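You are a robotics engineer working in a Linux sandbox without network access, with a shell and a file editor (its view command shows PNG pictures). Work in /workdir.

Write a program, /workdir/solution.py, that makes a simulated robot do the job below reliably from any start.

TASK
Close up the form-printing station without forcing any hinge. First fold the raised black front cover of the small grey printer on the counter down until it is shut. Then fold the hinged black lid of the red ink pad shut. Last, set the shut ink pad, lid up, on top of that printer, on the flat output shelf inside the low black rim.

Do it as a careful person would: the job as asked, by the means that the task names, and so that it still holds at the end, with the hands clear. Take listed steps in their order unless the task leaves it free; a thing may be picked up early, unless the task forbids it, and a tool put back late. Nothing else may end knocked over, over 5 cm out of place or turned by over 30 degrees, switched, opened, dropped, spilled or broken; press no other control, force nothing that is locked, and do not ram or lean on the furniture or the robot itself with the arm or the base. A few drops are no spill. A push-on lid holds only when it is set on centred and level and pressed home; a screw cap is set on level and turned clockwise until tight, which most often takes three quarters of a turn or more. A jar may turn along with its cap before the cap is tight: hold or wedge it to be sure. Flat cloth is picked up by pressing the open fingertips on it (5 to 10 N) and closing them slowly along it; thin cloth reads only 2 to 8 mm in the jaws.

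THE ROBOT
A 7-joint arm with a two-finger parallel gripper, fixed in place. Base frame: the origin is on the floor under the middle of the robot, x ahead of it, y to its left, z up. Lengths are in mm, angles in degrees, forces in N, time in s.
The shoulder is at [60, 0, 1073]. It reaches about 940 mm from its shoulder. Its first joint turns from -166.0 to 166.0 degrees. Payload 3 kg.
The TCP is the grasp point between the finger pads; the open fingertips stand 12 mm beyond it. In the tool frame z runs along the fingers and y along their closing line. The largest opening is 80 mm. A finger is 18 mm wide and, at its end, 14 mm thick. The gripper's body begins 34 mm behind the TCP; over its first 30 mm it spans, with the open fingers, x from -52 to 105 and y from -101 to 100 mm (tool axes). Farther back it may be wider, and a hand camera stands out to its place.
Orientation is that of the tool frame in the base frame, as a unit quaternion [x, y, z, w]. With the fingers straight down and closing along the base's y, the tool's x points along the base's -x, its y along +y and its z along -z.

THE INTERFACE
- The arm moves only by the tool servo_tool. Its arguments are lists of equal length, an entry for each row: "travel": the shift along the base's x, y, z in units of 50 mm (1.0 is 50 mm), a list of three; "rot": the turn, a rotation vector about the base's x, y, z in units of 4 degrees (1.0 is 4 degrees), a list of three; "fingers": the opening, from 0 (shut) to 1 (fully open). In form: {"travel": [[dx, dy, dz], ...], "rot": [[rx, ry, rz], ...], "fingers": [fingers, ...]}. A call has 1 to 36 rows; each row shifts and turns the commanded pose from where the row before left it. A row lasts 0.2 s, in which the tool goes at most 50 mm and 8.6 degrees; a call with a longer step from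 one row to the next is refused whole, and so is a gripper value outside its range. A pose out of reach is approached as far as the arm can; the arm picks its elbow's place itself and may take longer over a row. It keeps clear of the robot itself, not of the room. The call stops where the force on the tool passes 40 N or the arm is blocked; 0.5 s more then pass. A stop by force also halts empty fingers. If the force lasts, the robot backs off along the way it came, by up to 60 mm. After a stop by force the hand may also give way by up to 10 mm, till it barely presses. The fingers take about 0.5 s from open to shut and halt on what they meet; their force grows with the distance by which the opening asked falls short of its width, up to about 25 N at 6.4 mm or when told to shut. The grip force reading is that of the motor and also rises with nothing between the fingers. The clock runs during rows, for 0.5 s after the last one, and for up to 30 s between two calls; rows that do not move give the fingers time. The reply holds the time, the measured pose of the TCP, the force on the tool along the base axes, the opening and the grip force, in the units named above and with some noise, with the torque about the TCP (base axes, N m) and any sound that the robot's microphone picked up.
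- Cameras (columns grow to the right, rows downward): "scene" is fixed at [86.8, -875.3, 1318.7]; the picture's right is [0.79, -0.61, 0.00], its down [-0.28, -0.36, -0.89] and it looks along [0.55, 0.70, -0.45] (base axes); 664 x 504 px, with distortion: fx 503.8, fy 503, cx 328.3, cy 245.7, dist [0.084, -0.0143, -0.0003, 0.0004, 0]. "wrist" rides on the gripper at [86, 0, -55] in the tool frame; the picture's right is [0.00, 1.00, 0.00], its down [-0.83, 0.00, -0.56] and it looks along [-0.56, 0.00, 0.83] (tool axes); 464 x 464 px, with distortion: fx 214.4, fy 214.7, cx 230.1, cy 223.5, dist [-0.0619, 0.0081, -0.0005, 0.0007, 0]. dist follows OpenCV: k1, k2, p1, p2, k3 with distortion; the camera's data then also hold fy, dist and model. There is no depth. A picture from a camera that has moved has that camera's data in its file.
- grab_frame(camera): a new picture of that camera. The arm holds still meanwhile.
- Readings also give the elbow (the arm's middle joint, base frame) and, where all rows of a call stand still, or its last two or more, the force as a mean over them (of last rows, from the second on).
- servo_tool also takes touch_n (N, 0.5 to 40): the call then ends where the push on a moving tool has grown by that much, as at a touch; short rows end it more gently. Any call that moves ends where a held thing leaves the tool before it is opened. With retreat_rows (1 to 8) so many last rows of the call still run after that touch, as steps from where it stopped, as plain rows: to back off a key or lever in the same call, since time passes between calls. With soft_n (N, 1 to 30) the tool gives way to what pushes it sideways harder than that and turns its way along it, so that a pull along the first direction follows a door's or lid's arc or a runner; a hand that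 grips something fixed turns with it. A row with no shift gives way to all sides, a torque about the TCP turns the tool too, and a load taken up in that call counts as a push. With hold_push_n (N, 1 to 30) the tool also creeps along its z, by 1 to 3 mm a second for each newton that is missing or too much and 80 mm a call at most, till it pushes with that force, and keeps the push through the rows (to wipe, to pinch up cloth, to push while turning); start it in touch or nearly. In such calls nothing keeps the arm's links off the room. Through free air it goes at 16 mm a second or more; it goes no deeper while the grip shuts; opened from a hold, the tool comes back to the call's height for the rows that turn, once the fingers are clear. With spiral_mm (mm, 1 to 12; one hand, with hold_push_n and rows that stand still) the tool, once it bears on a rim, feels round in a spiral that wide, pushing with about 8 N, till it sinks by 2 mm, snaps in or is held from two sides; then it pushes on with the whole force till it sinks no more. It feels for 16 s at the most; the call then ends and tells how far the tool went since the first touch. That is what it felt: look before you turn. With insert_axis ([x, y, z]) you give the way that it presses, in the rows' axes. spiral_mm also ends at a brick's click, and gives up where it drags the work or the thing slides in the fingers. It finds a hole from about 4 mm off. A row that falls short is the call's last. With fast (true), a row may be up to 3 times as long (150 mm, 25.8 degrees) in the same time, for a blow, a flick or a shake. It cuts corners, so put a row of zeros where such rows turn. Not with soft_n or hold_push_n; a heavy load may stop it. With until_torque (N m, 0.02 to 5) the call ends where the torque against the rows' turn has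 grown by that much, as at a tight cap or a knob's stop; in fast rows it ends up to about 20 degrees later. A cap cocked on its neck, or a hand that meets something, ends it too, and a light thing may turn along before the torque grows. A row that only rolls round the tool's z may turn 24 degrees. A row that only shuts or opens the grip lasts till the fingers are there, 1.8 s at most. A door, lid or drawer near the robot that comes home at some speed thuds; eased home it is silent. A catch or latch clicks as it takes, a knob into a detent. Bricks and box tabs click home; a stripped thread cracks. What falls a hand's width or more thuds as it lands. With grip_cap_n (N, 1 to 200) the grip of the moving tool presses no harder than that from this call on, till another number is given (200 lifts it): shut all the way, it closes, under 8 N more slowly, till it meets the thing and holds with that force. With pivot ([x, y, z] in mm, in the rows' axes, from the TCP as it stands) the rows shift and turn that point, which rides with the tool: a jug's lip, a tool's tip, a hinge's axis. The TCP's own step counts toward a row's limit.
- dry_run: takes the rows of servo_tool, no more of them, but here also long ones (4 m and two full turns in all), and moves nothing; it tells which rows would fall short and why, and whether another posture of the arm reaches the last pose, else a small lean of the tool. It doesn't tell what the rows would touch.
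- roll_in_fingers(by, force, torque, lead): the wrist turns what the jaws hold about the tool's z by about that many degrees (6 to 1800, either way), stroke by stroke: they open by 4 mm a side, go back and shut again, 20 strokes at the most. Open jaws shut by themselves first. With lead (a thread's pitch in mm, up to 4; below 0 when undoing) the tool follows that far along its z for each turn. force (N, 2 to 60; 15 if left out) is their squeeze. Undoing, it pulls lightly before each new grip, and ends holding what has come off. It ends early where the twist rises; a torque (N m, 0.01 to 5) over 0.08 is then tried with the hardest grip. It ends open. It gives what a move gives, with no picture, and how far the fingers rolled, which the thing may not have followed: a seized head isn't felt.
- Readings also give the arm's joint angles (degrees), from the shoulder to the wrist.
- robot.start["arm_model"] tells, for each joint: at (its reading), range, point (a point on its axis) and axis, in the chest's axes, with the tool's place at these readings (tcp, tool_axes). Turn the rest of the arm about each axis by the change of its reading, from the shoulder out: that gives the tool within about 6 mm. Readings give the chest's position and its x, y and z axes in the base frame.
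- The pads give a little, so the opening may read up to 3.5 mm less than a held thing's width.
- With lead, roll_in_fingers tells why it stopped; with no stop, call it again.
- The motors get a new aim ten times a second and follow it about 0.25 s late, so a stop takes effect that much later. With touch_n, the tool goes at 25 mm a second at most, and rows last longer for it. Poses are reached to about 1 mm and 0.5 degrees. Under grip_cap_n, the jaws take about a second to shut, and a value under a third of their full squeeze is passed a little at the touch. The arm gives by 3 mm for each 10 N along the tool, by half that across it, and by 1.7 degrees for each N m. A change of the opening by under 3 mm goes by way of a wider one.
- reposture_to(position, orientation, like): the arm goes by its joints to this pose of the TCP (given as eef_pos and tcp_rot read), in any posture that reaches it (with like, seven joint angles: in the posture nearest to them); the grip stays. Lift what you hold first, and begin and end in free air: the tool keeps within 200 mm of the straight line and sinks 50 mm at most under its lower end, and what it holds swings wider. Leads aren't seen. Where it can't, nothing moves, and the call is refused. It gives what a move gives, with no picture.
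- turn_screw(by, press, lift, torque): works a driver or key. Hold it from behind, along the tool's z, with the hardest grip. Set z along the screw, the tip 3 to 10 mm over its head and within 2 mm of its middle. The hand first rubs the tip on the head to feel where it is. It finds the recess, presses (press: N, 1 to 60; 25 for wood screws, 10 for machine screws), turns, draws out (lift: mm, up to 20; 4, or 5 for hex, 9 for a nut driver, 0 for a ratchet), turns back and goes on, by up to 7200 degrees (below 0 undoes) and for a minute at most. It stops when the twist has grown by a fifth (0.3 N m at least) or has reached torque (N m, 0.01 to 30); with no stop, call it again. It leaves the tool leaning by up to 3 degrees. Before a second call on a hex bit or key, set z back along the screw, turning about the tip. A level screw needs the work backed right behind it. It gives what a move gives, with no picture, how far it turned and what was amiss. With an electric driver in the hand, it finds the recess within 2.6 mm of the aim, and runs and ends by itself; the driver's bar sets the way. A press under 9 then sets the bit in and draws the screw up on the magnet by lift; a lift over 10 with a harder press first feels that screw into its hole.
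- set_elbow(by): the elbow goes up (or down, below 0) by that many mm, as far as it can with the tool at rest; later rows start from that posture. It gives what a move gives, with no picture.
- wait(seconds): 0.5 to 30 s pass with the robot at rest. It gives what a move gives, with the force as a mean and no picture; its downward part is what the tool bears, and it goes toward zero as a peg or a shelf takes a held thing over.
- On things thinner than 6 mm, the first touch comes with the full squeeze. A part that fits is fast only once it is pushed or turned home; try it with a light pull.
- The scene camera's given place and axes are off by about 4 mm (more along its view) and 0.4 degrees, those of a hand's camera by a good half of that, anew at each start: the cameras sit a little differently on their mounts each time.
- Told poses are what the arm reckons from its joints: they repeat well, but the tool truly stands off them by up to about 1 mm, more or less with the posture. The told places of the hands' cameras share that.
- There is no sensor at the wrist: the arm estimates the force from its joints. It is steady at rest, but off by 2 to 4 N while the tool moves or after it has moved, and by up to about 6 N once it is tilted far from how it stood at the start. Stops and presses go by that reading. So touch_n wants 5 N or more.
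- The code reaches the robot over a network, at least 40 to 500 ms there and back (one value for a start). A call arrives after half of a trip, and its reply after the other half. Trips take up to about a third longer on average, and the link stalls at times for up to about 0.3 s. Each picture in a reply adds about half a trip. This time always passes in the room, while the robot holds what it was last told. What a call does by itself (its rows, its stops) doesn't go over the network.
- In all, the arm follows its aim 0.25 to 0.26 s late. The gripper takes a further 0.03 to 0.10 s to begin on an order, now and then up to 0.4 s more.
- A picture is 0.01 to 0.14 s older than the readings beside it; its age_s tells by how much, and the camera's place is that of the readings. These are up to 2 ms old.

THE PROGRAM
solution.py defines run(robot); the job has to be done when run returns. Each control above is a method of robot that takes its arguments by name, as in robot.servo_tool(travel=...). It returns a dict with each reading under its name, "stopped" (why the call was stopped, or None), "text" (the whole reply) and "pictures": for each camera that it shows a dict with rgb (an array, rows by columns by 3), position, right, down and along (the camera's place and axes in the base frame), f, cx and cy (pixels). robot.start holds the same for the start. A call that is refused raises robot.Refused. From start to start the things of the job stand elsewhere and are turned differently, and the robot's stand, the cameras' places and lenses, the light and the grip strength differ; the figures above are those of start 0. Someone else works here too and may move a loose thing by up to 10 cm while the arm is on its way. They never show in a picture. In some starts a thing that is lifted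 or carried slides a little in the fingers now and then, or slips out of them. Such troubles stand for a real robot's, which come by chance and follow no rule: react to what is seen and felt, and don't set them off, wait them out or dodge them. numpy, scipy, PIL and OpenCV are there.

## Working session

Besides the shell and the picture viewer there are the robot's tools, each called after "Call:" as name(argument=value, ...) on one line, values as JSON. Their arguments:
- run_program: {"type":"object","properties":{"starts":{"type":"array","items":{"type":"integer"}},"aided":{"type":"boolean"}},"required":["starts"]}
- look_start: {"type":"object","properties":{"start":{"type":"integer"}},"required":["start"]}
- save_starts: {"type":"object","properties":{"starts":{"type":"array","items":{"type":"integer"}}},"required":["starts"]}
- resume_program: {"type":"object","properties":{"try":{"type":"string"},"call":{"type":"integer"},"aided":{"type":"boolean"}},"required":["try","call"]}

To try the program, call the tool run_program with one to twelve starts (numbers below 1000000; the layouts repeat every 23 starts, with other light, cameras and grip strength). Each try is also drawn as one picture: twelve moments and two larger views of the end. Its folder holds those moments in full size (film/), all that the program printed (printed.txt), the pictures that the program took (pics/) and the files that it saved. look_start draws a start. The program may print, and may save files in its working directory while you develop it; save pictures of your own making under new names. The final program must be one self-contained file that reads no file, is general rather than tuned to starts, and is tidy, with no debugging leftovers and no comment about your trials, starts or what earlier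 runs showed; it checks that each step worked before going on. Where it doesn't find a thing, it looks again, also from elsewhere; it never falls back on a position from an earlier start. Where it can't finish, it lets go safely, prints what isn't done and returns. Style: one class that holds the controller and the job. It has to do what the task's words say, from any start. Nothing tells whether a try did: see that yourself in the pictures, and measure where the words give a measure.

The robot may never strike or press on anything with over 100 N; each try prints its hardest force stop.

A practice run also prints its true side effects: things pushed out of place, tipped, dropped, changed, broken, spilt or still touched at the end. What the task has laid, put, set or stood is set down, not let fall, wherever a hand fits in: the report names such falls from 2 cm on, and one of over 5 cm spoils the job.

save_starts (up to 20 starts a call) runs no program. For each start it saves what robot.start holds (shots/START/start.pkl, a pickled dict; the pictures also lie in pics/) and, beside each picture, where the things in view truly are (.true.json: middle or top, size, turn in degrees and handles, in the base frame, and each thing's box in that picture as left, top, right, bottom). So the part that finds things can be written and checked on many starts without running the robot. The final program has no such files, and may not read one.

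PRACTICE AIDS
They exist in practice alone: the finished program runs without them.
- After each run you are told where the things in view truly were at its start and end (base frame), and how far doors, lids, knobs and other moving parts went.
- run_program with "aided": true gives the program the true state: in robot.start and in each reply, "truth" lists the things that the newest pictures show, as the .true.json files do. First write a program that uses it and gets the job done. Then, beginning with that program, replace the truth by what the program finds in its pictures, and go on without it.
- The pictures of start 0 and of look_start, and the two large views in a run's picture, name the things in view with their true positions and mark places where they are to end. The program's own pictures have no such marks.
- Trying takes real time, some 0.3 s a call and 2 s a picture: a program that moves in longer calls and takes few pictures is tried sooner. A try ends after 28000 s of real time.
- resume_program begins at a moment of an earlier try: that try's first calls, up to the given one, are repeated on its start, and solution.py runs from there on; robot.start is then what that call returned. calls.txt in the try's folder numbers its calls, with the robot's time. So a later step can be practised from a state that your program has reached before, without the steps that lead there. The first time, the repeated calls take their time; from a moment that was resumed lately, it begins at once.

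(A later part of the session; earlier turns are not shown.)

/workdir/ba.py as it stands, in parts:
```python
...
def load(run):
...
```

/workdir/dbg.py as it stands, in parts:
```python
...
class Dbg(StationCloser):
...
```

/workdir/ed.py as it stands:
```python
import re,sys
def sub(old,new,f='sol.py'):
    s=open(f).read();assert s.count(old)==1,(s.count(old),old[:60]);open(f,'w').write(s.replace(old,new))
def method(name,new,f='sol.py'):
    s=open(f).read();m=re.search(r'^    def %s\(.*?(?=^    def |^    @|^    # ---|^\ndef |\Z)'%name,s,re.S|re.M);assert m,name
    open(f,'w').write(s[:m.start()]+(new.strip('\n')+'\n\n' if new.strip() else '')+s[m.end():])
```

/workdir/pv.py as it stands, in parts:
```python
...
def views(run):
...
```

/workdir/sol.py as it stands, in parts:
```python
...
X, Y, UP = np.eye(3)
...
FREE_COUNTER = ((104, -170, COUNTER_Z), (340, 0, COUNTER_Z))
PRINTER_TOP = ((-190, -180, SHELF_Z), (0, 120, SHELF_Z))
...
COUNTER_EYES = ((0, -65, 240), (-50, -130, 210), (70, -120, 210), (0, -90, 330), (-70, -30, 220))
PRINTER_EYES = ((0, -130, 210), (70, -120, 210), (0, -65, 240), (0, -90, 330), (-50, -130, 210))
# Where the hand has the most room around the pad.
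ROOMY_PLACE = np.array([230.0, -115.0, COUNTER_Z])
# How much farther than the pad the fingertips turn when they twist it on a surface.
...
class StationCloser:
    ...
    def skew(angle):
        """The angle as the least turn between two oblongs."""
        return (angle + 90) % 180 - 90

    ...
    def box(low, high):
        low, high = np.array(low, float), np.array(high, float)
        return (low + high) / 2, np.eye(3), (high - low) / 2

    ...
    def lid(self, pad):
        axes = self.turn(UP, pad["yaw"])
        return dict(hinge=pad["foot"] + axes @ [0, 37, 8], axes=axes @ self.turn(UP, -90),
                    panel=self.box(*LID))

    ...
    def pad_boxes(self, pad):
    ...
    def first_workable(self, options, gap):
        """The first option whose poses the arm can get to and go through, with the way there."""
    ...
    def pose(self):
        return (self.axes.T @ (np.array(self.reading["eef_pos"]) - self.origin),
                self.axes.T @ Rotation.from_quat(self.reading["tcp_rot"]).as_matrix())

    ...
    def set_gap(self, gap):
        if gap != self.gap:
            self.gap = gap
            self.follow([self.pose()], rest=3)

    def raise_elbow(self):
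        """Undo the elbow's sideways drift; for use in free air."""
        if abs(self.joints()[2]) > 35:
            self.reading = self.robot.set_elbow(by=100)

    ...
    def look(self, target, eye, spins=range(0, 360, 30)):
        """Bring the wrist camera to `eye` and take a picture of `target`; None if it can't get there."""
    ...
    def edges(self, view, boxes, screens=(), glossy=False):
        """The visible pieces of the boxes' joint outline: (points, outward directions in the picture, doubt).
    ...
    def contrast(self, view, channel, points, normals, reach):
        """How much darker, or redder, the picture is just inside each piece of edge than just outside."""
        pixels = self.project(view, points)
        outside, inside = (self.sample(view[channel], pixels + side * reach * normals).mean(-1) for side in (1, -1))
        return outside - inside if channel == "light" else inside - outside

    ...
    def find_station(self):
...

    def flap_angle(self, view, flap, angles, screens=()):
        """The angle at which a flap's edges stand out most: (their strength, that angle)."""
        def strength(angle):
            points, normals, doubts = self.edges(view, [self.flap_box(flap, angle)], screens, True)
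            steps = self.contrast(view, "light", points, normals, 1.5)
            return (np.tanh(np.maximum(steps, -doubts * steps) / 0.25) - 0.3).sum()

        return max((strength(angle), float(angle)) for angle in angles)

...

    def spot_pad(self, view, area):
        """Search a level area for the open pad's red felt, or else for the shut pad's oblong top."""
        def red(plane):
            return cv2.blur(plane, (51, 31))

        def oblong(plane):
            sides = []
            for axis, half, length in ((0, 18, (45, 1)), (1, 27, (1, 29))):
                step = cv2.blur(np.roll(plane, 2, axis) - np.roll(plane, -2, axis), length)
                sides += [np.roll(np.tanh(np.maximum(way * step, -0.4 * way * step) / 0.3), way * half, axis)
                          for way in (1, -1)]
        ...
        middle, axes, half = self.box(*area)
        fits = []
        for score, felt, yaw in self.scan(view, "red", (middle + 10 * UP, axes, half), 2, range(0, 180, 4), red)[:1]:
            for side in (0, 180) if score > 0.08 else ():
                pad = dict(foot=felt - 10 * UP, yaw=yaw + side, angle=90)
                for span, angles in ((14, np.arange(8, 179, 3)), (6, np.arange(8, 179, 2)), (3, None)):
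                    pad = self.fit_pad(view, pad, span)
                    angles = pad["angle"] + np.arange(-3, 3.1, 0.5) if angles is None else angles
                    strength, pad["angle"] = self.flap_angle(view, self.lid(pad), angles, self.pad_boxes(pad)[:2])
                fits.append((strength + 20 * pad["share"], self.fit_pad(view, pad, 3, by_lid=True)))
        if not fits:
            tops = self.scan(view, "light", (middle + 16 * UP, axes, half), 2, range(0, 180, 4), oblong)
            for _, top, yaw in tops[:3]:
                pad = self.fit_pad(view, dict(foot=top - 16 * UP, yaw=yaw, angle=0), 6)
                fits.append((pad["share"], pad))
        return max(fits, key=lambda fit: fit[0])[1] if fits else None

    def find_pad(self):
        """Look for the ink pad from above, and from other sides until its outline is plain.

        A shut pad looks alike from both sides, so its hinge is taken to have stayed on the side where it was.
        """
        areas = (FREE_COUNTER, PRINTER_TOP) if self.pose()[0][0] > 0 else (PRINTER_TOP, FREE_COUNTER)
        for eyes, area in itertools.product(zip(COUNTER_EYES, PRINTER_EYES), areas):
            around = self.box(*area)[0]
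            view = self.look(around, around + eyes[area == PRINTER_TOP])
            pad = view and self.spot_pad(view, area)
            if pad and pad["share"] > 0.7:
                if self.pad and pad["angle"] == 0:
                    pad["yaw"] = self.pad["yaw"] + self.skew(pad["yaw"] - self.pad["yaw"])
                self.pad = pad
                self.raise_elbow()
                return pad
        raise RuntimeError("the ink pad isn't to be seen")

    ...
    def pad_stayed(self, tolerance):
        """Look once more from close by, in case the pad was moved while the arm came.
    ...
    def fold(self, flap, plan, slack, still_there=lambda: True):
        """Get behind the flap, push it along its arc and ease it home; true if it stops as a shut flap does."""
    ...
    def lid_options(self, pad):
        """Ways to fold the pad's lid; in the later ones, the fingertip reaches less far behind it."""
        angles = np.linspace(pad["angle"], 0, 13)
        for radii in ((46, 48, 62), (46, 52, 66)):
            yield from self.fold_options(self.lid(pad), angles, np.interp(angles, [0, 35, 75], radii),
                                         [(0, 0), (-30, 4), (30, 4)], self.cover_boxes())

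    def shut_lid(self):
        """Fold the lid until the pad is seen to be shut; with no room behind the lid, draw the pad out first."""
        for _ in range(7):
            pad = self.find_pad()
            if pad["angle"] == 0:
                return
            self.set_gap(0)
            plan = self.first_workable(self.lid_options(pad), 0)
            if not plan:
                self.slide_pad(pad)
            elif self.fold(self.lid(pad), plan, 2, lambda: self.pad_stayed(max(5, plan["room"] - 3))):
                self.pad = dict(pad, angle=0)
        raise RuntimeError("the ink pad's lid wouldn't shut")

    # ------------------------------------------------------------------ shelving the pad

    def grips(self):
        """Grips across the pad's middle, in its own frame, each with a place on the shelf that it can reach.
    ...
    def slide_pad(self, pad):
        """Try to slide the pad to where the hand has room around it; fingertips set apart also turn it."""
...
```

```bash
cd /workdir && export OMP_NUM_THREADS=1 OPENBLAS_NUM_THREADS=1 && cat t22.py | head -40; python3 - <<'E'
import pickle,cv2,numpy as np
V=pickle.load(open('runs/029_start113/views.pkl','rb'))
S=[v for v in V if v['tag']=='spot']
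print(len(S),[ (round(v['fit']['angle']),) for v in S])
ims=[S[0]['picture']['rgb'],S[4]['picture']['rgb'],[v for v in V if v['tag']=='stay'][0]['picture']['rgb']]
cv2.imwrite('v/a.png',np.hstack(ims)[:,:,::-1])
E
```

```text
from pv import *
good=[];bad=[]
for r in sorted(glob.glob('runs/0*/views.pkl')):
  r=r.split('/')[1]
  if int(r[:3])<10:continue
  for k,J,view,tp,v in views(r):
    if v['tag']=='spot' and tp and np.shape(v.get('around'))==(2,3):
        J.cover_angle=0;J.pad=None;J.heading=0
        f=J.spot_pad(view,v['around'])
        if not f: continue
        ok=J.apart(f,tp)<8 and abs(f['angle']-tp['angle'])<8 and (tp['angle']<3 or abs((f['yaw']-tp['yaw']+180)%360-180)<9)
        (good if ok else bad).append((round(f['share'],2),r[2:].replace('start',''),k,'open' if f['angle'] else 'shut',round(np.linalg.norm((f['foot']-tp['foot'])[:2]),1)))
print(len(good),sorted(good)[:12]);print(sorted(g[4] for g in good)[-6:]);print(len(bad),sorted(bad)[::-1][:12])
9 [(87,), (88,), (88,), (14,), (88,), (88,), (12,), (0,), (106,)]
```

View /workdir/v/a.png

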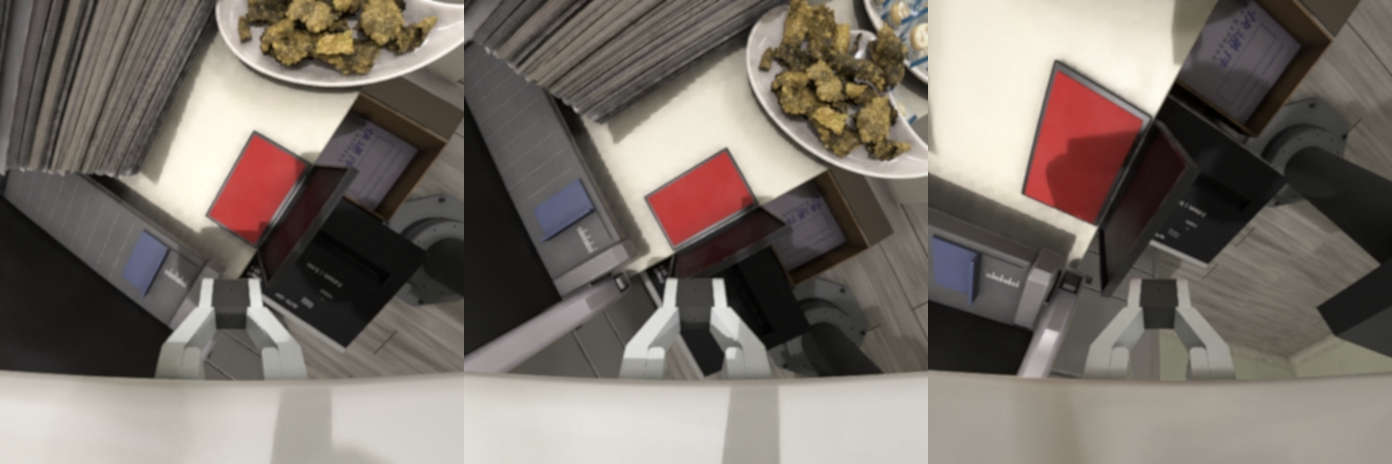

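```bash
cd /workdir && cat > e42.py <<'E'
from ed import *
sub("""# Where the hand has the most room around the pad.
""","""# Where it goes, from an open pad, to see the black lid against the counter and not against the dark floor.
LID_EYES = ((0, -190, 170), (-60, -150, 190), (60, -150, 190))
# Where the hand has the most room around the pad.
""")
method('flap_angle','''
    def lid_angle(self, views, pad, angles):
        """The angle at which the lid's edges stand out most in these views: (their strength, that angle)."""
        def strength(view, angle):
            *base, lid = self.pad_boxes(dict(pad, angle=angle))
            points, normals, doubts = self.edges(view, [lid], base, True)
            steps = self.contrast(view, "light", points, normals, 1.5)
            return (np.tanh(np.maximum(steps, -doubts * steps) / 0.25) - 0.3).sum()

        return max((sum(strength(view, angle) for view in views), float(angle)) for angle in angles)
''')
sub('''    def spot_pad(self, view, area):
        """Search a level area for the open pad's red felt, or else for the shut pad's oblong top."""
''','''    def spot_pad(self, view, area, other_views=()):
        """Search a level area for the open pad's red felt, or else for the shut pad's oblong top."""
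''')
sub("""self.flap_angle(view, self.lid(pad), angles, self.pad_boxes(pad)[:2])""","""self.lid_angle([view, *other_views], pad, angles)""")
method('find_pad','''
    def find_pad(self, skip=0):
        """Look for the ink pad from above, and from other sides until its outline is plain.

        The first `skip` viewpoints are left for last. An open lid is always looked at from two places.
        A shut pad looks alike from both sides, so its hinge is taken to have stayed on the side where it was.
        """
        areas = (FREE_COUNTER, PRINTER_TOP) if self.pose()[0][0] > 0 else (PRINTER_TOP, FREE_COUNTER)
        viewpoints = np.roll(list(zip(COUNTER_EYES, PRINTER_EYES)), -skip, 0)
        for eyes, area in itertools.product(viewpoints, areas):
            around = self.box(*area)[0]
            view = self.look(around, around + eyes[int(area == PRINTER_TOP)])
            pad = view and self.spot_pad(view, area)
            if pad and pad["angle"] > 0:
                looks = (self.look(pad["foot"] + 35 * UP, pad["foot"] + eye) for eye in np.roll(LID_EYES, -skip, 0))
                pad = self.spot_pad(view, area, list(itertools.islice(filter(None, looks), 1)))
            if pad and pad["share"] > 0.7:
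                if self.pad and pad["angle"] == 0:
                    pad["yaw"] = self.pad["yaw"] + self.skew(pad["yaw"] - self.pad["yaw"])
                self.pad = pad
                self.raise_elbow()
                return pad
        raise RuntimeError("the ink pad isn't to be seen")
''')
method('shut_lid','''
    def shut_lid(self):
        """Fold the lid until the pad is seen to be shut; with no room behind the lid, draw the pad out first."""
        pad = self.find_pad()
        for attempt in range(1, 9):
            if pad["angle"] == 0:
                break
            self.set_gap(0)
            plan = self.first_workable(self.lid_options(pad), 0)
            if not plan:
                self.slide_pad(pad)
            elif self.fold(self.lid(pad), plan, 2, lambda: self.pad_stayed(max(5, plan["room"] - 3))):
                self.pad = dict(pad, angle=0)
            pad = self.find_pad(skip=attempt if self.pad["angle"] else 0)
        if pad["angle"] > 0:
            raise RuntimeError("the ink pad's lid wouldn't shut")
''')
E
python3 e42.py && awk 'length>120{print FILENAME": "FNR": "length}' sol.py; cat pv.py
cat > hook4.py <<'E'
# data collection: the open pad from every viewpoint
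def _work(s):
    s.find_station(); s.cover_angle=100
    C=s.box(*FREE_COUNTER)[0]; pad=None
    for i in (0,1,2):
        s.tag=f'c{i}'; v=s.look(C,C+COUNTER_EYES[i])
        if v and not pad: pad=StationCloser.spot_pad(s,v,FREE_COUNTER); s.pad=dict(pad,angle=105)
    for i,e in enumerate(LID_EYES):
        s.tag=f'l{i}'; s.look(pad['foot']+35*UP,pad['foot']+e)
    s.tag='up'; s.look(np.array([-100,0,1200.]),np.array([-100,-300,1350.]),[-90,90])
Dbg.work=_work
E
cat sol.py dbg.py hook4.py > solution.py
```

```text
from lib import *
import sol,types,sys,glob,itertools,time,os
from sol import UP
np.set_printoptions(legacy='1.25')
def views(run):
    s=run.split('start')[1];f=f'runs/{run}/start.pkl'
    d=pickle.load(open(f if os.path.exists(f) else f'shots/{s}/start.pkl','rb'))
    J=sol.StationCloser(types.SimpleNamespace(start=d));J.calibrate_camera();seen=[]
    for k,v in enumerate(pickle.load(open(f'runs/{run}/views.pkl','rb'))):
        J.reading=v['reading'];J.origin,J.axes=np.zeros(3),np.eye(3);J.set_frame(v['origin'],np.degrees(np.arctan2(v['axes'][1,0],v['axes'][0,0])))
        T=v['truth'];p=T.get('ink pad');tp=None;J.cover_angle=T.get('printer cover',{}).get('now',80)
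        if p:
            f=J.axes.T@(np.array(p['centre'])-J.origin);f[2]-=6
            tp=dict(foot=f,yaw=p['yaw']-np.degrees(np.arctan2(J.axes[1,0],J.axes[0,0])),angle=max(0,round(T['ink pad lid']['now'],1)))
        key=np.r_[J.pose()[0],J.pose()[1].ravel()*100,tp['foot'] if tp else [0]*3,tp['angle'] if tp else 0]
        if any(abs(key-q).max()<4 for q in seen):continue
        seen.append(key)
        yield k,J,J.view(v['picture']),tp,v
def draw(J,view,pads,sc=1.5,crop=None):
    im=cv2.resize(view['rgb'],None,fx=sc,fy=sc,interpolation=cv2.INTER_CUBIC);im=(255*(im/255.)**.7).astype(np.uint8)
    for pad,col in pads:
        if not pad: continue
        B=J.pad_boxes(pad);O=[J.edges(view,B,(),True)[0].reshape(-1,3)]
        for u,w in (J.project(view,np.concatenate(O))+.5)*sc-.5: cv2.circle(im,(int(round(u)),int(round(w))),1,col,-1)
    if crop:
        u,w=(J.project(view,pads[0][0]['foot']+20*UP)*sc).astype(int).clip(0,int(464*sc));im=np.pad(im,((crop,crop),(crop,crop),(0,0)))[w:w+2*crop,u:u+2*crop].copy()
    return im
def err(f,tp):
    if not f:return 'None'
    return f"{(f['foot']-tp['foot'])[:2]} yaw {(f['yaw']-tp['yaw']+(180 if tp['angle'] else 90))%(360 if tp['angle'] else 180)-(180 if tp['angle'] else 90):.1f} ang {f['angle']:.0f}/{tp['angle']:.0f} share {f['share']:.2f}"
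if __name__=='__main__':
  for run in sys.argv[1:]:
    for k,J,view,tp,v in views(run):
        if not tp or not J.visible(view,tp['foot'][None])[0]:continue
        if np.linalg.norm(view['place']-tp['foot'])>440:continue
        print(run,k,v['tag'],'cam',view['place']-tp['foot'],'| spot',err(J.spot_pad(view,sol.FREE_COUNTER if tp['foot'][2]<900 else sol.PRINTER_TOP),tp),'| fit',err(J.fit_pad(view,tp,8,True),tp))
```

Call:
run_program(starts=[228,251,212,229,210,218,223,222,219,224,215,213], aided=true)

```text
start 228: the program ran to its end; ended at 40 s after 13 calls; force stops 0; side effects: none; picture: runs/030_start228/film.png
truly, at the start (base frame, mm): printer cover middle [802.0, 270.0, 937.0], turned to 80.0 degrees (shut 0.0, open 135.0); ink pad lid middle [620.0, 120.0, 802.0], turned to 105.1 degrees (shut 0.0, open 178.0); ink pad middle [672.0, 120.0, 766.0], turned 90.0 degrees; printer output shelf top [800.0, 460.0, 931.0], turned -90.0 degrees
truly, at the end (base frame, mm): printer cover middle [802.0, 270.0, 937.0], turned to 80.0 degrees (shut 0.0, open 135.0); ink pad lid middle [620.0, 120.0, 802.0], turned to 105.1 degrees (shut 0.0, open 178.0); ink pad middle [672.0, 120.0, 766.0], turned 90.0 degrees; printer output shelf top [800.0, 460.0, 931.0], turned -90.0 degrees; fish skin crisp middle [675.0, -20.0, 798.0], turned -153.0 degrees; fish skin crisp middle [706.0, -5.0, 797.0], turned -155.0 degrees; fish skin crisp middle [693.0, -19.0, 790.0], turned -162.0 degrees; fish skin crisp middle [655.0, -31.0, 781.0], turned -141.0 degrees; fish skin crisp middle [706.0, -35.0, 802.0], turned -172.0 degrees; fish skin crisp middle [678.0, -41.0, 789.0], turned -172.0 degrees; fish skin crisp middle [655.0, -59.0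, 793.0], turned 162.0 degrees; fish skin crisp middle [727.0, -16.0, 792.0], turned -149.0 degrees; fish skin crisp middle [689.0, -54.0, 797.0], turned -148.0 degrees; fish skin crisp middle [657.0, -39.0, 774.0], turned -169.0 degrees; fish skin crisp middle [703.0, -43.0, 790.0], turned -164.0 degrees; fish skin crisp middle [706.0, -61.0, 803.0], turned -153.0 degrees
truly, parts that move: printer cover turns from 0 (shut) to 135 (open) degrees: 80 at the start, 80 to 80 on the way, 80 at the end; ink pad lid turns from 0 (shut) to 178 (open) degrees: 105.1 at the start, 105.1 to 105.1 on the way, 105.1 at the end; paper guide slides from 0 (shut) to 34 (open) mm: 0 at the start, 0 to 0 on the way, 0 at the end; printer power switch turns from -12 (shut) to 12 (open) degrees: -12 at the start, -12 to -12 on the way, -12 at the end; print key slides from 0 (shut) to 2 (open) mm: -0 at the start, -0 to -0 on the way, -0 at the end

start 251: the program ran to its end; ended at 39 s after 13 calls; force stops 0; side effects: none; picture: runs/030_start251/film.png
truly, at the start (base frame, mm): printer cover middle [802.0, 270.0, 937.0], turned to 80.0 degrees (shut 0.0, open 135.0); ink pad lid middle [620.0, 120.0, 802.0], turned to 105.1 degrees (shut 0.0, open 178.0); ink pad middle [672.0, 120.0, 766.0], turned 90.0 degrees; printer output shelf top [800.0, 460.0, 931.0], turned -90.0 degrees
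truly, at the end (base frame, mm): printer cover middle [802.0, 270.0, 937.0], turned to 80.0 degrees (shut 0.0, open 135.0); ink pad lid middle [620.0, 120.0, 802.0], turned to 105.1 degrees (shut 0.0, open 178.0); ink pad middle [672.0, 120.0, 766.0], turned 90.0 degrees; printer output shelf top [800.0, 460.0, 931.0], turned -90.0 degrees; fish skin crisp middle [675.0, -20.0, 798.0], turned -153.0 degrees; fish skin crisp middle [655.0, -31.0, 781.0], turned -141.0 degrees; fish skin crisp middle [627.0, -64.0, 781.0], turned -137.0 degrees; fish skin crisp middle [619.0, -72.0, 784.0], turned -144.0 degrees; fish skin crisp middle [655.0, -59.0, 793.0], turned 162.0 degrees; fish skin crisp middle [657.0, -39.0, 774.0], turned -169.0 degrees; fish skin crisp middle [678.0, -41.0, 789.0], turned -172.0 degrees; fish skin crisp middle [693.0, -19.0, 790.0], turned -162.0 degrees; fish skin crisp middle [651.0, -65.0, 775.0], turned 177.0 degrees; fish skin crisp middle [706.0, -5.0, 797.0], turned -155.0 degrees; fish skin crisp middle [689.0, -54.0, 797.0], turned -148.0 degrees; fish skin crisp middle [658.0, -75.0, 784.0], turned 178.0 degrees
truly, parts that move: printer cover turns from 0 (shut) to 135 (open) degrees: 80 at the start, 80 to 80 on the way, 80 at the end; ink pad lid turns from 0 (shut) to 178 (open) degrees: 105.1 at the start, 105.1 to 105.1 on the way, 105.1 at the end; paper guide slides from 0 (shut) to 34 (open) mm: 0 at the start, 0 to 0 on the way, 0 at the end; printer power switch turns from -12 (shut) to 12 (open) degrees: -12 at the start, -12 to -12 on the way, -12 at the end; print key slides from 0 (shut) to 2 (open) mm: -0 at the start, -0 to -0 on the way, -0 at the end

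start 212: the program ran to its end; ended at 36 s after 15 calls; force stops 0; side effects: none; picture: runs/030_start212/film.png
truly, at the start (base frame, mm): printer cover middle [793.0, -270.0, 937.0], turned to 80.0 degrees (shut 0.0, open 135.0); ink pad lid middle [548.0, -263.0, 802.0], turned to 105.1 degrees (shut 0.0, open 178.0); ink pad middle [581.0, -303.0, 766.0], turned 39.0 degrees; printer output shelf top [926.0, -134.0, 931.0], turned -135.0 degrees; printer power switch middle [651.0, -177.0, 789.0], turned to -12.0 degrees (shut -12.0, open 12.0); fish skin crisp middle [499.0, -385.0, 798.0], turned 162.0 degrees; fish skin crisp middle [457.0, -398.0, 793.0], turned 117.0 degrees; fish skin crisp middle [422.0, -382.0, 784.0], turned 171.0 degrees; fish skin crisp middle [477.0, -379.0, 781.0], turned 174.0 degrees; paper guide middle [719.0, -234.0, 813.0], slid to 0.0 (shut 0.0, open 34.0); fish skin crisp middle [532.0, -396.0, 797.0], turned 160.0 degrees; fish skin crisp middle [433.0, -382.0, 781.0], turned 178.0 degrees
truly, at the end (base frame, mm): printer cover middle [793.0, -270.0, 937.0], turned to 80.0 degrees (shut 0.0, open 135.0); ink pad lid middle [548.0, -263.0, 802.0], turned to 105.1 degrees (shut 0.0, open 178.0); ink pad middle [581.0, -303.0, 766.0], turned 39.0 degrees; printer output shelf top [926.0, -134.0, 931.0], turned -135.0 degrees
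truly, parts that move: printer cover turns from 0 (shut) to 135 (open) degrees: 80 at the start, 80 to 80 on the way, 80 at the end; ink pad lid turns from 0 (shut) to 178 (open) degrees: 105.1 at the start, 105.1 to 105.1 on the way, 105.1 at the end; printer power switch turns from -12 (shut) to 12 (open) degrees: -12 at the start, -12 to -12 on the way, -12 at the end; paper guide slides from 0 (shut) to 34 (open) mm: 0 at the start, 0 to 0 on the way, 0 at the end; print key slides from 0 (shut) to 2 (open) mm: -0 at the start, -0 to -0 on the way, -0 at the end

start 229: the program ran to its end; ended at 32 s after 13 calls; force stops 0; side effects: none; picture: runs/030_start229/film.png
truly, at the start (base frame, mm): printer cover middle [752.0, 170.0, 937.0], turned to 80.0 degrees (shut 0.0, open 135.0); ink pad lid middle [578.0, 27.0, 802.0], turned to 105.1 degrees (shut 0.0, open 178.0); ink pad middle [627.0, 10.0, 766.0], turned 70.0 degrees; printer output shelf top [750.0, 360.0, 931.0], turned -90.0 degrees
truly, at the end (base frame, mm): printer cover middle [752.0, 170.0, 937.0], turned to 80.0 degrees (shut 0.0, open 135.0); ink pad lid middle [578.0, 27.0, 802.0], turned to 105.1 degrees (shut 0.0, open 178.0); ink pad middle [627.0, 10.0, 766.0], turned 70.0 degrees; printer output shelf top [750.0, 360.0, 931.0], turned -90.0 degrees; fish skin crisp middle [577.0, -164.0, 781.0], turned -137.0 degrees; fish skin crisp middle [569.0, -172.0, 784.0], turned -144.0 degrees; fish skin crisp middle [605.0, -131.0, 781.0], turned -141.0 degrees; fish skin crisp middle [625.0, -120.0, 798.0], turned -153.0 degrees; fish skin crisp middle [605.0, -159.0, 793.0], turned 162.0 degrees; fish skin crisp middle [607.0, -139.0, 774.0], turned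 -169.0 degrees; fish skin crisp middle [628.0, -141.0, 789.0], turned -172.0 degrees; fish skin crisp middle [601.0, -165.0, 775.0], turned 177.0 degrees; fish skin crisp middle [643.0, -119.0, 790.0], turned -162.0 degrees; fish skin crisp middle [608.0, -175.0, 784.0], turned 178.0 degrees; fish skin crisp middle [656.0, -105.0, 797.0], turned -155.0 degrees; fish skin crisp middle [639.0, -154.0, 797.0], turned -148.0 degrees
truly, parts that move: printer cover turns from 0 (shut) to 135 (open) degrees: 80 at the start, 80 to 80 on the way, 80 at the end; ink pad lid turns from 0 (shut) to 178 (open) degrees: 105.1 at the start, 105.1 to 105.1 on the way, 105.1 at the end; paper guide slides from 0 (shut) to 34 (open) mm: 0 at the start, 0 to 0 on the way, 0 at the end; printer power switch turns from -12 (shut) to 12 (open) degrees: -12 at the start, -12 to -12 on the way, -12 at the end; print key slides from 0 (shut) to 2 (open) mm: -0 at the start, -0 to -0 on the way, -0 at the end

start 210: the program ran to its end; ended at 47 s after 17 calls; force stops 0; side effects: none; picture: runs/030_start210/film.png
truly, at the start (base frame, mm): printer cover middle [340.0, 722.0, 937.0], turned to 80.0 degrees (shut 0.0, open 135.0); ink pad lid middle [357.0, 505.0, 802.0], turned to 105.1 degrees (shut 0.0, open 178.0); ink pad middle [400.0, 533.0, 766.0], turned 123.0 degrees; printer output shelf top [205.0, 856.0, 931.0], turned -45.0 degrees; copy key middle [-290.0, 728.0, 986.0], slid to -0.0 (shut 0.0, open 2.0)
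truly, at the end (base frame, mm): printer cover middle [340.0, 722.0, 937.0], turned to 80.0 degrees (shut 0.0, open 135.0); ink pad lid middle [357.0, 505.0, 802.0], turned to 105.1 degrees (shut 0.0, open 178.0); ink pad middle [400.0, 533.0, 766.0], turned 123.0 degrees; printer output shelf top [205.0, 856.0, 931.0], turned -45.0 degrees
truly, parts that move: printer cover turns from 0 (shut) to 135 (open) degrees: 80 at the start, 80 to 80 on the way, 80 at the end; ink pad lid turns from 0 (shut) to 178 (open) degrees: 105.1 at the start, 105.1 to 105.1 on the way, 105.1 at the end; copy key slides from 0 (shut) to 2 (open) mm: -0 at the start, -0 to -0 on the way, -0 at the end; paper guide slides from 0 (shut) to 34 (open) mm: 0 at the start, 0 to 0 on the way, 0 at the end; printer power switch turns from -12 (shut) to 12 (open) degrees: -12 at the start, -12 to -12 on the way, -12 at the end; print key slides from 0 (shut) to 2 (open) mm: -0 at the start, -0 to -0 on the way, -0 at the end

start 218: the program ran to its end; ended at 47 s after 17 calls; force stops 0; side effects: none; picture: runs/030_start218/film.png
truly, at the start (base frame, mm): printer cover middle [341.0, 722.0, 937.0], turned to 80.0 degrees (shut 0.0, open 135.0); ink pad lid middle [341.0, 516.0, 802.0], turned to 105.1 degrees (shut 0.0, open 178.0); ink pad middle [385.0, 543.0, 766.0], turned 122.0 degrees; printer output shelf top [205.0, 856.0, 931.0], turned -45.0 degrees
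truly, at the end (base frame, mm): printer cover middle [341.0, 722.0, 937.0], turned to 80.0 degrees (shut 0.0, open 135.0); ink pad lid middle [341.0, 516.0, 802.0], turned to 105.1 degrees (shut 0.0, open 178.0); ink pad middle [385.0, 543.0, 766.0], turned 122.0 degrees; printer output shelf top [205.0, 856.0, 931.0], turned -45.0 degrees; copy key middle [-290.0, 728.0, 986.0], slid to -0.0 (shut 0.0, open 2.0)
truly, parts that move: printer cover turns from 0 (shut) to 135 (open) degrees: 80 at the start, 80 to 80 on the way, 80 at the end; ink pad lid turns from 0 (shut) to 178 (open) degrees: 105.1 at the start, 105.1 to 105.1 on the way, 105.1 at the end; paper guide slides from 0 (shut) to 34 (open) mm: 0 at the start, 0 to 0 on the way, 0 at the end; printer power switch turns from -12 (shut) to 12 (open) degrees: -12 at the start, -12 to -12 on the way, -12 at the end; print key slides from 0 (shut) to 2 (open) mm: -0 at the start, -0 to -0 on the way, -0 at the end; copy key slides from 0 (shut) to 2 (open) mm: -0 at the start, -0 to -0 on the way, -0 at the end

start 223: the program ran to its end; ended at 45 s after 15 calls; force stops 0; side effects: none; picture: runs/030_start223/film.png
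truly, at the start (base frame, mm): printer cover middle [411.0, 723.0, 937.0], turned to 80.0 degrees (shut 0.0, open 135.0); ink pad lid middle [433.0, 498.0, 802.0], turned to 105.1 degrees (shut 0.0, open 178.0); ink pad middle [464.0, 539.0, 766.0], turned 143.0 degrees; printer output shelf top [275.0, 856.0, 931.0], turned -45.0 degrees
truly, at the end (base frame, mm): printer cover middle [411.0, 723.0, 937.0], turned to 80.0 degrees (shut 0.0, open 135.0); ink pad lid middle [433.0, 498.0, 802.0], turned to 105.1 degrees (shut 0.0, open 178.0); ink pad middle [464.0, 539.0, 766.0], turned 143.0 degrees; printer output shelf top [275.0, 856.0, 931.0], turned -45.0 degrees
truly, parts that move: printer cover turns from 0 (shut) to 135 (open) degrees: 80 at the start, 80 to 80 on the way, 80 at the end; ink pad lid turns from 0 (shut) to 178 (open) degrees: 105.1 at the start, 105.1 to 105.1 on the way, 105.1 at the end; paper guide slides from 0 (shut) to 34 (open) mm: 0 at the start, 0 to 0 on the way, 0 at the end; printer power switch turns from -12 (shut) to 12 (open) degrees: -12 at the start, -12 to -12 on the way, -12 at the end; print key slides from 0 (shut) to 2 (open) mm: -0 at the start, -0 to -0 on the way, -0 at the end

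start 222: the program ran to its end; ended at 31 s after 13 calls; force stops 0; side effects: none; picture: runs/030_start222/film.png
truly, at the start (base frame, mm): printer cover middle [340.0, 722.0, 937.0], turned to 80.0 degrees (shut 0.0, open 135.0); ink pad lid middle [378.0, 531.0, 802.0], turned to 105.1 degrees (shut 0.0, open 178.0); ink pad middle [423.0, 556.0, 766.0], turned 119.0 degrees; printer output shelf top [205.0, 856.0, 931.0], turned -45.0 degrees; printer power switch middle [248.0, 581.0, 789.0], turned to -12.0 degrees (shut -12.0, open 12.0); paper guide middle [305.0, 648.0, 813.0], slid to 0.0 (shut 0.0, open 34.0)
truly, at the end (base frame, mm): printer cover middle [340.0, 722.0, 937.0], turned to 80.0 degrees (shut 0.0, open 135.0); ink pad lid middle [378.0, 531.0, 802.0], turned to 105.1 degrees (shut 0.0, open 178.0); ink pad middle [423.0, 556.0, 766.0], turned 119.0 degrees; printer output shelf top [205.0, 856.0, 931.0], turned -45.0 degrees; fish skin crisp middle [456.0, 428.0, 798.0], turned -108.0 degrees; fish skin crisp middle [468.0, 441.0, 790.0], turned -117.0 degrees; fish skin crisp middle [467.0, 461.0, 797.0], turned -110.0 degrees; fish skin crisp middle [489.0, 440.0, 802.0], turned -127.0 degrees; fish skin crisp middle [473.0, 416.0, 789.0], turned -127.0 degrees; fish skin crisp middle [469.0, 386.0, 793.0], turned -153.0 degrees; fish skin crisp middle [450.0, 406.0, 781.0], turned -96.0 degrees; fish skin crisp middle [490.0, 414.0, 797.0], turned -103.0 degrees; fish skin crisp middle [507.0, 421.0, 803.0], turned -108.0 degrees; fish skin crisp middle [491.0, 431.0, 790.0], turned -119.0 degrees; fish skin crisp middle [456.0, 402.0, 774.0], turned -124.0 degrees; fish skin crisp middle [493.0,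 400.0, 789.0], turned -143.0 degrees
truly, parts that move: printer cover turns from 0 (shut) to 135 (open) degrees: 80 at the start, 80 to 80 on the way, 80 at the end; ink pad lid turns from 0 (shut) to 178 (open) degrees: 105.1 at the start, 105.1 to 105.1 on the way, 105.1 at the end; printer power switch turns from -12 (shut) to 12 (open) degrees: -12 at the start, -12 to -12 on the way, -12 at the end; paper guide slides from 0 (shut) to 34 (open) mm: 0 at the start, 0 to 0 on the way, 0 at the end; print key slides from 0 (shut) to 2 (open) mm: -0 at the start, -0 to -0 on the way, -0 at the end

start 219: the program ran to its end; ended at 40 s after 15 calls; force stops 0; side effects: none; picture: runs/030_start219/film.png
truly, at the start (base frame, mm): printer cover middle [752.0, 270.0, 937.0], turned to 80.0 degrees (shut 0.0, open 135.0); ink pad lid middle [708.0, 104.0, 802.0], turned to 105.1 degrees (shut 0.0, open 178.0); ink pad middle [656.0, 103.0, 766.0], turned -89.0 degrees; printer output shelf top [750.0, 460.0, 931.0], turned -90.0 degrees
truly, at the end (base frame, mm): printer cover middle [752.0, 270.0, 937.0], turned to 80.0 degrees (shut 0.0, open 135.0); ink pad lid middle [708.0, 104.0, 802.0], turned to 105.1 degrees (shut 0.0, open 178.0); ink pad middle [656.0, 103.0, 766.0], turned -89.0 degrees; printer output shelf top [750.0, 460.0, 931.0], turned -90.0 degrees
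truly, parts that move: printer cover turns from 0 (shut) to 135 (open) degrees: 80 at the start, 80 to 80 on the way, 80 at the end; ink pad lid turns from 0 (shut) to 178 (open) degrees: 105.1 at the start, 105.1 to 105.1 on the way, 105.1 at the end; paper guide slides from 0 (shut) to 34 (open) mm: 0 at the start, 0 to 0 on the way, 0 at the end; printer power switch turns from -12 (shut) to 12 (open) degrees: -12 at the start, -12 to -12 on the way, -12 at the end; print key slides from 0 (shut) to 2 (open) mm: -0 at the start, -0 to -0 on the way, -0 at the end

start 224: the program ran to its end; ended at 33 s after 13 calls; force stops 0; side effects: none; picture: runs/030_start224/film.png
truly, at the start (base frame, mm): printer cover middle [320.0, -752.0, 937.0], turned to 80.0 degrees (shut 0.0, open 135.0); ink pad lid middle [175.0, -676.0, 802.0], turned to 105.1 degrees (shut 0.0, open 178.0); ink pad middle [176.0, -624.0, 766.0], turned 179.0 degrees; printer output shelf top [510.0, -750.0, 931.0], turned 180.0 degrees
truly, at the end (base frame, mm): printer cover middle [320.0, -752.0, 937.0], turned to 80.0 degrees (shut 0.0, open 135.0); ink pad lid middle [175.0, -676.0, 802.0], turned to 105.1 degrees (shut 0.0, open 178.0); ink pad middle [176.0, -624.0, 766.0], turned 179.0 degrees; printer output shelf top [510.0, -750.0, 931.0], turned 180.0 degrees; fish skin crisp middle [30.0, -625.0, 798.0], turned 116.0 degrees; fish skin crisp middle [19.0, -605.0, 781.0], turned 129.0 degrees; fish skin crisp middle [-14.0, -577.0, 781.0], turned 133.0 degrees; fish skin crisp middle [-9.0, -605.0, 793.0], turned 72.0 degrees; fish skin crisp middle [-22.0, -569.0, 784.0], turned 126.0 degrees; fish skin crisp middle [9.0, -628.0, 789.0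], turned 98.0 degrees; fish skin crisp middle [31.0, -643.0, 790.0], turned 108.0 degrees; fish skin crisp middle [45.0, -656.0, 797.0], turned 115.0 degrees; fish skin crisp middle [-15.0, -601.0, 775.0], turned 87.0 degrees; fish skin crisp middle [-25.0, -608.0, 784.0], turned 88.0 degrees; fish skin crisp middle [15.0, -656.0, 802.0], turned 98.0 degrees; fish skin crisp middle [7.0, -653.0, 790.0], turned 106.0 degrees
truly, parts that move: printer cover turns from 0 (shut) to 135 (open) degrees: 80 at the start, 80 to 80 on the way, 80 at the end; ink pad lid turns from 0 (shut) to 178 (open) degrees: 105.1 at the start, 105.1 to 105.1 on the way, 105.1 at the end; paper guide slides from 0 (shut) to 34 (open) mm: 0 at the start, 0 to 0 on the way, 0 at the end; printer power switch turns from -12 (shut) to 12 (open) degrees: -12 at the start, -12 to -12 on the way, -12 at the end; print key slides from 0 (shut) to 2 (open) mm: -0 at the start, -0 to -0 on the way, -0 at the end

start 215: the program ran to its end; ended at 37 s after 15 calls; force stops 0; side effects: none; picture: runs/030_start215/film.png
truly, at the start (base frame, mm): printer cover middle [270.0, -752.0, 937.0], turned to 80.0 degrees (shut 0.0, open 135.0); ink pad lid middle [143.0, -673.0, 802.0], turned to 105.1 degrees (shut 0.0, open 178.0); ink pad middle [92.0, -674.0, 766.0], turned -89.0 degrees; printer output shelf top [460.0, -750.0, 931.0], turned 180.0 degrees; printer power switch middle [235.0, -586.0, 789.0], turned to -12.0 degrees (shut -12.0, open 12.0); paper guide middle [242.0, -674.0, 813.0], slid to 0.0 (shut 0.0, open 34.0); top sheet of the pile middle [36.0, -877.0, 1030.0], its own corners [[171.0, -765.0, 1005.0], [-90.0, -757.0, 1056.0], [-99.0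, -988.0, 1058.0], [165.0, -997.0, 1027.0]], 100% lying open; wad of forms middle [36.0, -869.0, 1014.0], turned 180.0 degrees; fish skin crisp middle [-20.0, -625.0, 798.0], turned 116.0 degrees; fish skin crisp middle [-5.0, -656.0, 797.0], turned 115.0 degrees; fish skin crisp middle [-19.0, -643.0, 790.0], turned 108.0 degrees; fish skin crisp middle [-35.0, -656.0, 802.0], turned 98.0 degrees; fish skin crisp middle [-31.0, -605.0, 781.0], turned 129.0 degrees; wad of forms middle [36.0, -887.0, 999.0], turned 180.0 degrees; fish skin crisp middle [-59.0, -605.0, 793.0], turned 72.0 degrees; fish skin crisp middle [-41.0, -628.0, 789.0], turned 98.0 degrees
truly, at the end (base frame, mm): printer cover middle [270.0, -752.0, 937.0], turned to 80.0 degrees (shut 0.0, open 135.0); ink pad lid middle [143.0, -673.0, 802.0], turned to 105.1 degrees (shut 0.0, open 178.0); ink pad middle [92.0, -674.0, 766.0], turned -89.0 degrees; printer output shelf top [460.0, -750.0, 931.0], turned 180.0 degrees
truly, parts that move: printer cover turns from 0 (shut) to 135 (open) degrees: 80 at the start, 80 to 80 on the way, 80 at the end; ink pad lid turns from 0 (shut) to 178 (open) degrees: 105.1 at the start, 105.1 to 105.1 on the way, 105.1 at the end; printer power switch turns from -12 (shut) to 12 (open) degrees: -12 at the start, -12 to -12 on the way, -12 at the end; paper guide slides from 0 (shut) to 34 (open) mm: 0 at the start, 0 to 0 on the way, 0 at the end; print key slides from 0 (shut) to 2 (open) mm: -0 at the start, -0 to -0 on the way, -0 at the end

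start 213: the program ran to its end; ended at 34 s after 13 calls; force stops 0; side effects: none; picture: runs/030_start213/film.png
truly, at the start (base frame, mm): printer cover middle [752.0, 270.0, 937.0], turned to 80.0 degrees (shut 0.0, open 135.0); ink pad lid middle [625.0, 19.0, 802.0], turned to 105.1 degrees (shut 0.0, open 178.0); ink pad middle [628.0, 71.0, 766.0], turned 177.0 degrees; printer output shelf top [750.0, 460.0, 931.0], turned -90.0 degrees; copy key middle [310.0, 720.0, 986.0], slid to -0.0 (shut 0.0, open 2.0)
truly, at the end (base frame, mm): printer cover middle [752.0, 270.0, 937.0], turned to 80.0 degrees (shut 0.0, open 135.0); ink pad lid middle [625.0, 19.0, 802.0], turned to 105.1 degrees (shut 0.0, open 178.0); ink pad middle [628.0, 71.0, 766.0], turned 177.0 degrees; printer output shelf top [750.0, 460.0, 931.0], turned -90.0 degrees; fish skin crisp middle [569.0, -72.0, 784.0], turned -144.0 degrees; fish skin crisp middle [577.0, -64.0, 781.0], turned -137.0 degrees; fish skin crisp middle [605.0, -59.0, 793.0], turned 162.0 degrees; fish skin crisp middle [605.0, -31.0, 781.0], turned -141.0 degrees; fish skin crisp middle [625.0, -20.0, 798.0], turned -153.0 degrees; fish skin crisp middle [607.0, -39.0, 774.0], turned -169.0 degrees; fish skin crisp middle [608.0, -75.0, 784.0], turned 178.0 degrees; fish skin crisp middle [628.0, -41.0, 789.0], turned -172.0 degrees; fish skin crisp middle [639.0, -54.0, 797.0], turned -148.0 degrees; fish skin crisp middle [631.0, -66.0, 789.0], turned 172.0 degrees; fish skin crisp middle [643.0, -19.0, 790.0], turned -162.0 degrees; fish skin crisp middle [656.0, -35.0, 802.0], turned -172.0 degrees
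truly, parts that move: printer cover turns from 0 (shut) to 135 (open) degrees: 80 at the start, 80 to 80 on the way, 80 at the end; ink pad lid turns from 0 (shut) to 178 (open) degrees: 105.1 at the start, 105.1 to 105.1 on the way, 105.1 at the end; copy key slides from 0 (shut) to 2 (open) mm: -0 at the start, -0 to -0 on the way, -0 at the end; paper guide slides from 0 (shut) to 34 (open) mm: 0 at the start, 0 to 0 on the way, 0 at the end; printer power switch turns from -12 (shut) to 12 (open) degrees: -12 at the start, -12 to -12 on the way, -12 at the end; print key slides from 0 (shut) to 2 (open) mm: -0 at the start, -0 to -0 on the way, -0 at the end
```

```bash
cd /workdir && cp sol_v5.py solution.py && export OMP_NUM_THREADS=1 OPENBLAS_NUM_THREADS=1 && cat > t34.py <<'E'
from pv import *
runs=[r.split('/')[1] for r in sorted(glob.glob('runs/030_*'))][int(sys.argv[1])::2]
for run in runs:
    V={}
    for k,J,view,tp,v in views(run): V[v['tag']]=view; TP=tp or None; T=tp if tp else T
    J.cover_angle=80;J.pad=None;out=f"{run[9:]} y{(T['yaw']+180)%360-180:.0f} "
    for c in ('c0','c1','c2'):
        if c not in V: out+=f'| {c} -- ';continue
        out+=f'| {c} '
        for l in (None,'l0','l1','l2'):
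            if l and l not in V: out+='-- ';continue
            f=J.spot_pad(V[c],sol.FREE_COUNTER,[V[l]] if l else [])
            flip=abs((f['yaw']-T['yaw']+180)%360-180)>20
            out+=f"{f['angle']:.0f}{'F' if flip else ''}"+(f"({f['share']:.2f},{np.linalg.norm((f['foot']-T['foot'])[:2]):.1f}) " if l=='l0' else ' ')
    print(out,flush=True)
E
(timeout 560 python3 t34.py 0 > a.txt 2>&1 &); timeout 560 python3 t34.py 1 > b.txt 2>&1; sleep 12; cat a.txt b.txt
```

```text
210 y168 | c0 105 104(1.00,0.6) 104 104 | c1 104 104(0.89,1.1) 104 104 | c2 105 104(0.91,0.7) 104 104 
213 y-93 | c0 104 104(0.91,1.3) -- 104 | c1 96 105(0.90,1.0) -- 104 | c2 105 105(0.83,1.2) -- 105 
218 y167 | c0 104 104(0.95,0.7) 104 104 | c1 104 103(0.86,1.4) 103 103 | c2 106 105(0.83,0.5) 104 105 
222 y164 | c0 104 104(0.96,0.8) -- 104 | c1 104 104(0.87,0.9) -- 104 | c2 104 104(0.82,1.2) -- 104 
224 y-1 | c0 104 104(1.00,1.4) -- 104 | c1 104 104(0.91,1.0) -- 104 | c2 104 104(0.96,0.9) -- 104 
212 y174 | c0 104 104(0.89,1.0) -- 104 | c1 106 105(0.91,1.8) -- 105 | c2 106 105(0.87,1.8) -- 105 
215 y91 | c0 105 104(1.00,0.7) -- 104 | c1 104 104(0.98,0.9) -- 104 | c2 104 104(0.90,0.8) -- 104 
219 y1 | c0 104 104(0.96,0.6) -- 104 | c1 103 103(0.98,0.7) -- 102 | c2 103 103(0.91,0.4) -- 102 
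223 y-172 | c0 105 105(1.00,0.8) -- 105 | c1 104 104(0.83,0.5) -- 104 | c2 104 104(0.85,1.0) -- 104 
228 y180 | c0 86 104(0.87,2.3) -- 104 | c1 104 104(0.93,1.4) -- 104 | c2 130F 106(0.88,1.3) -- 105 
251 y180 | c0 88 105(0.88,0.6) -- 105 | c1 105 105(0.93,0.6) -- 105 | c2 106 105(0.90,0.6) -- 105 
```

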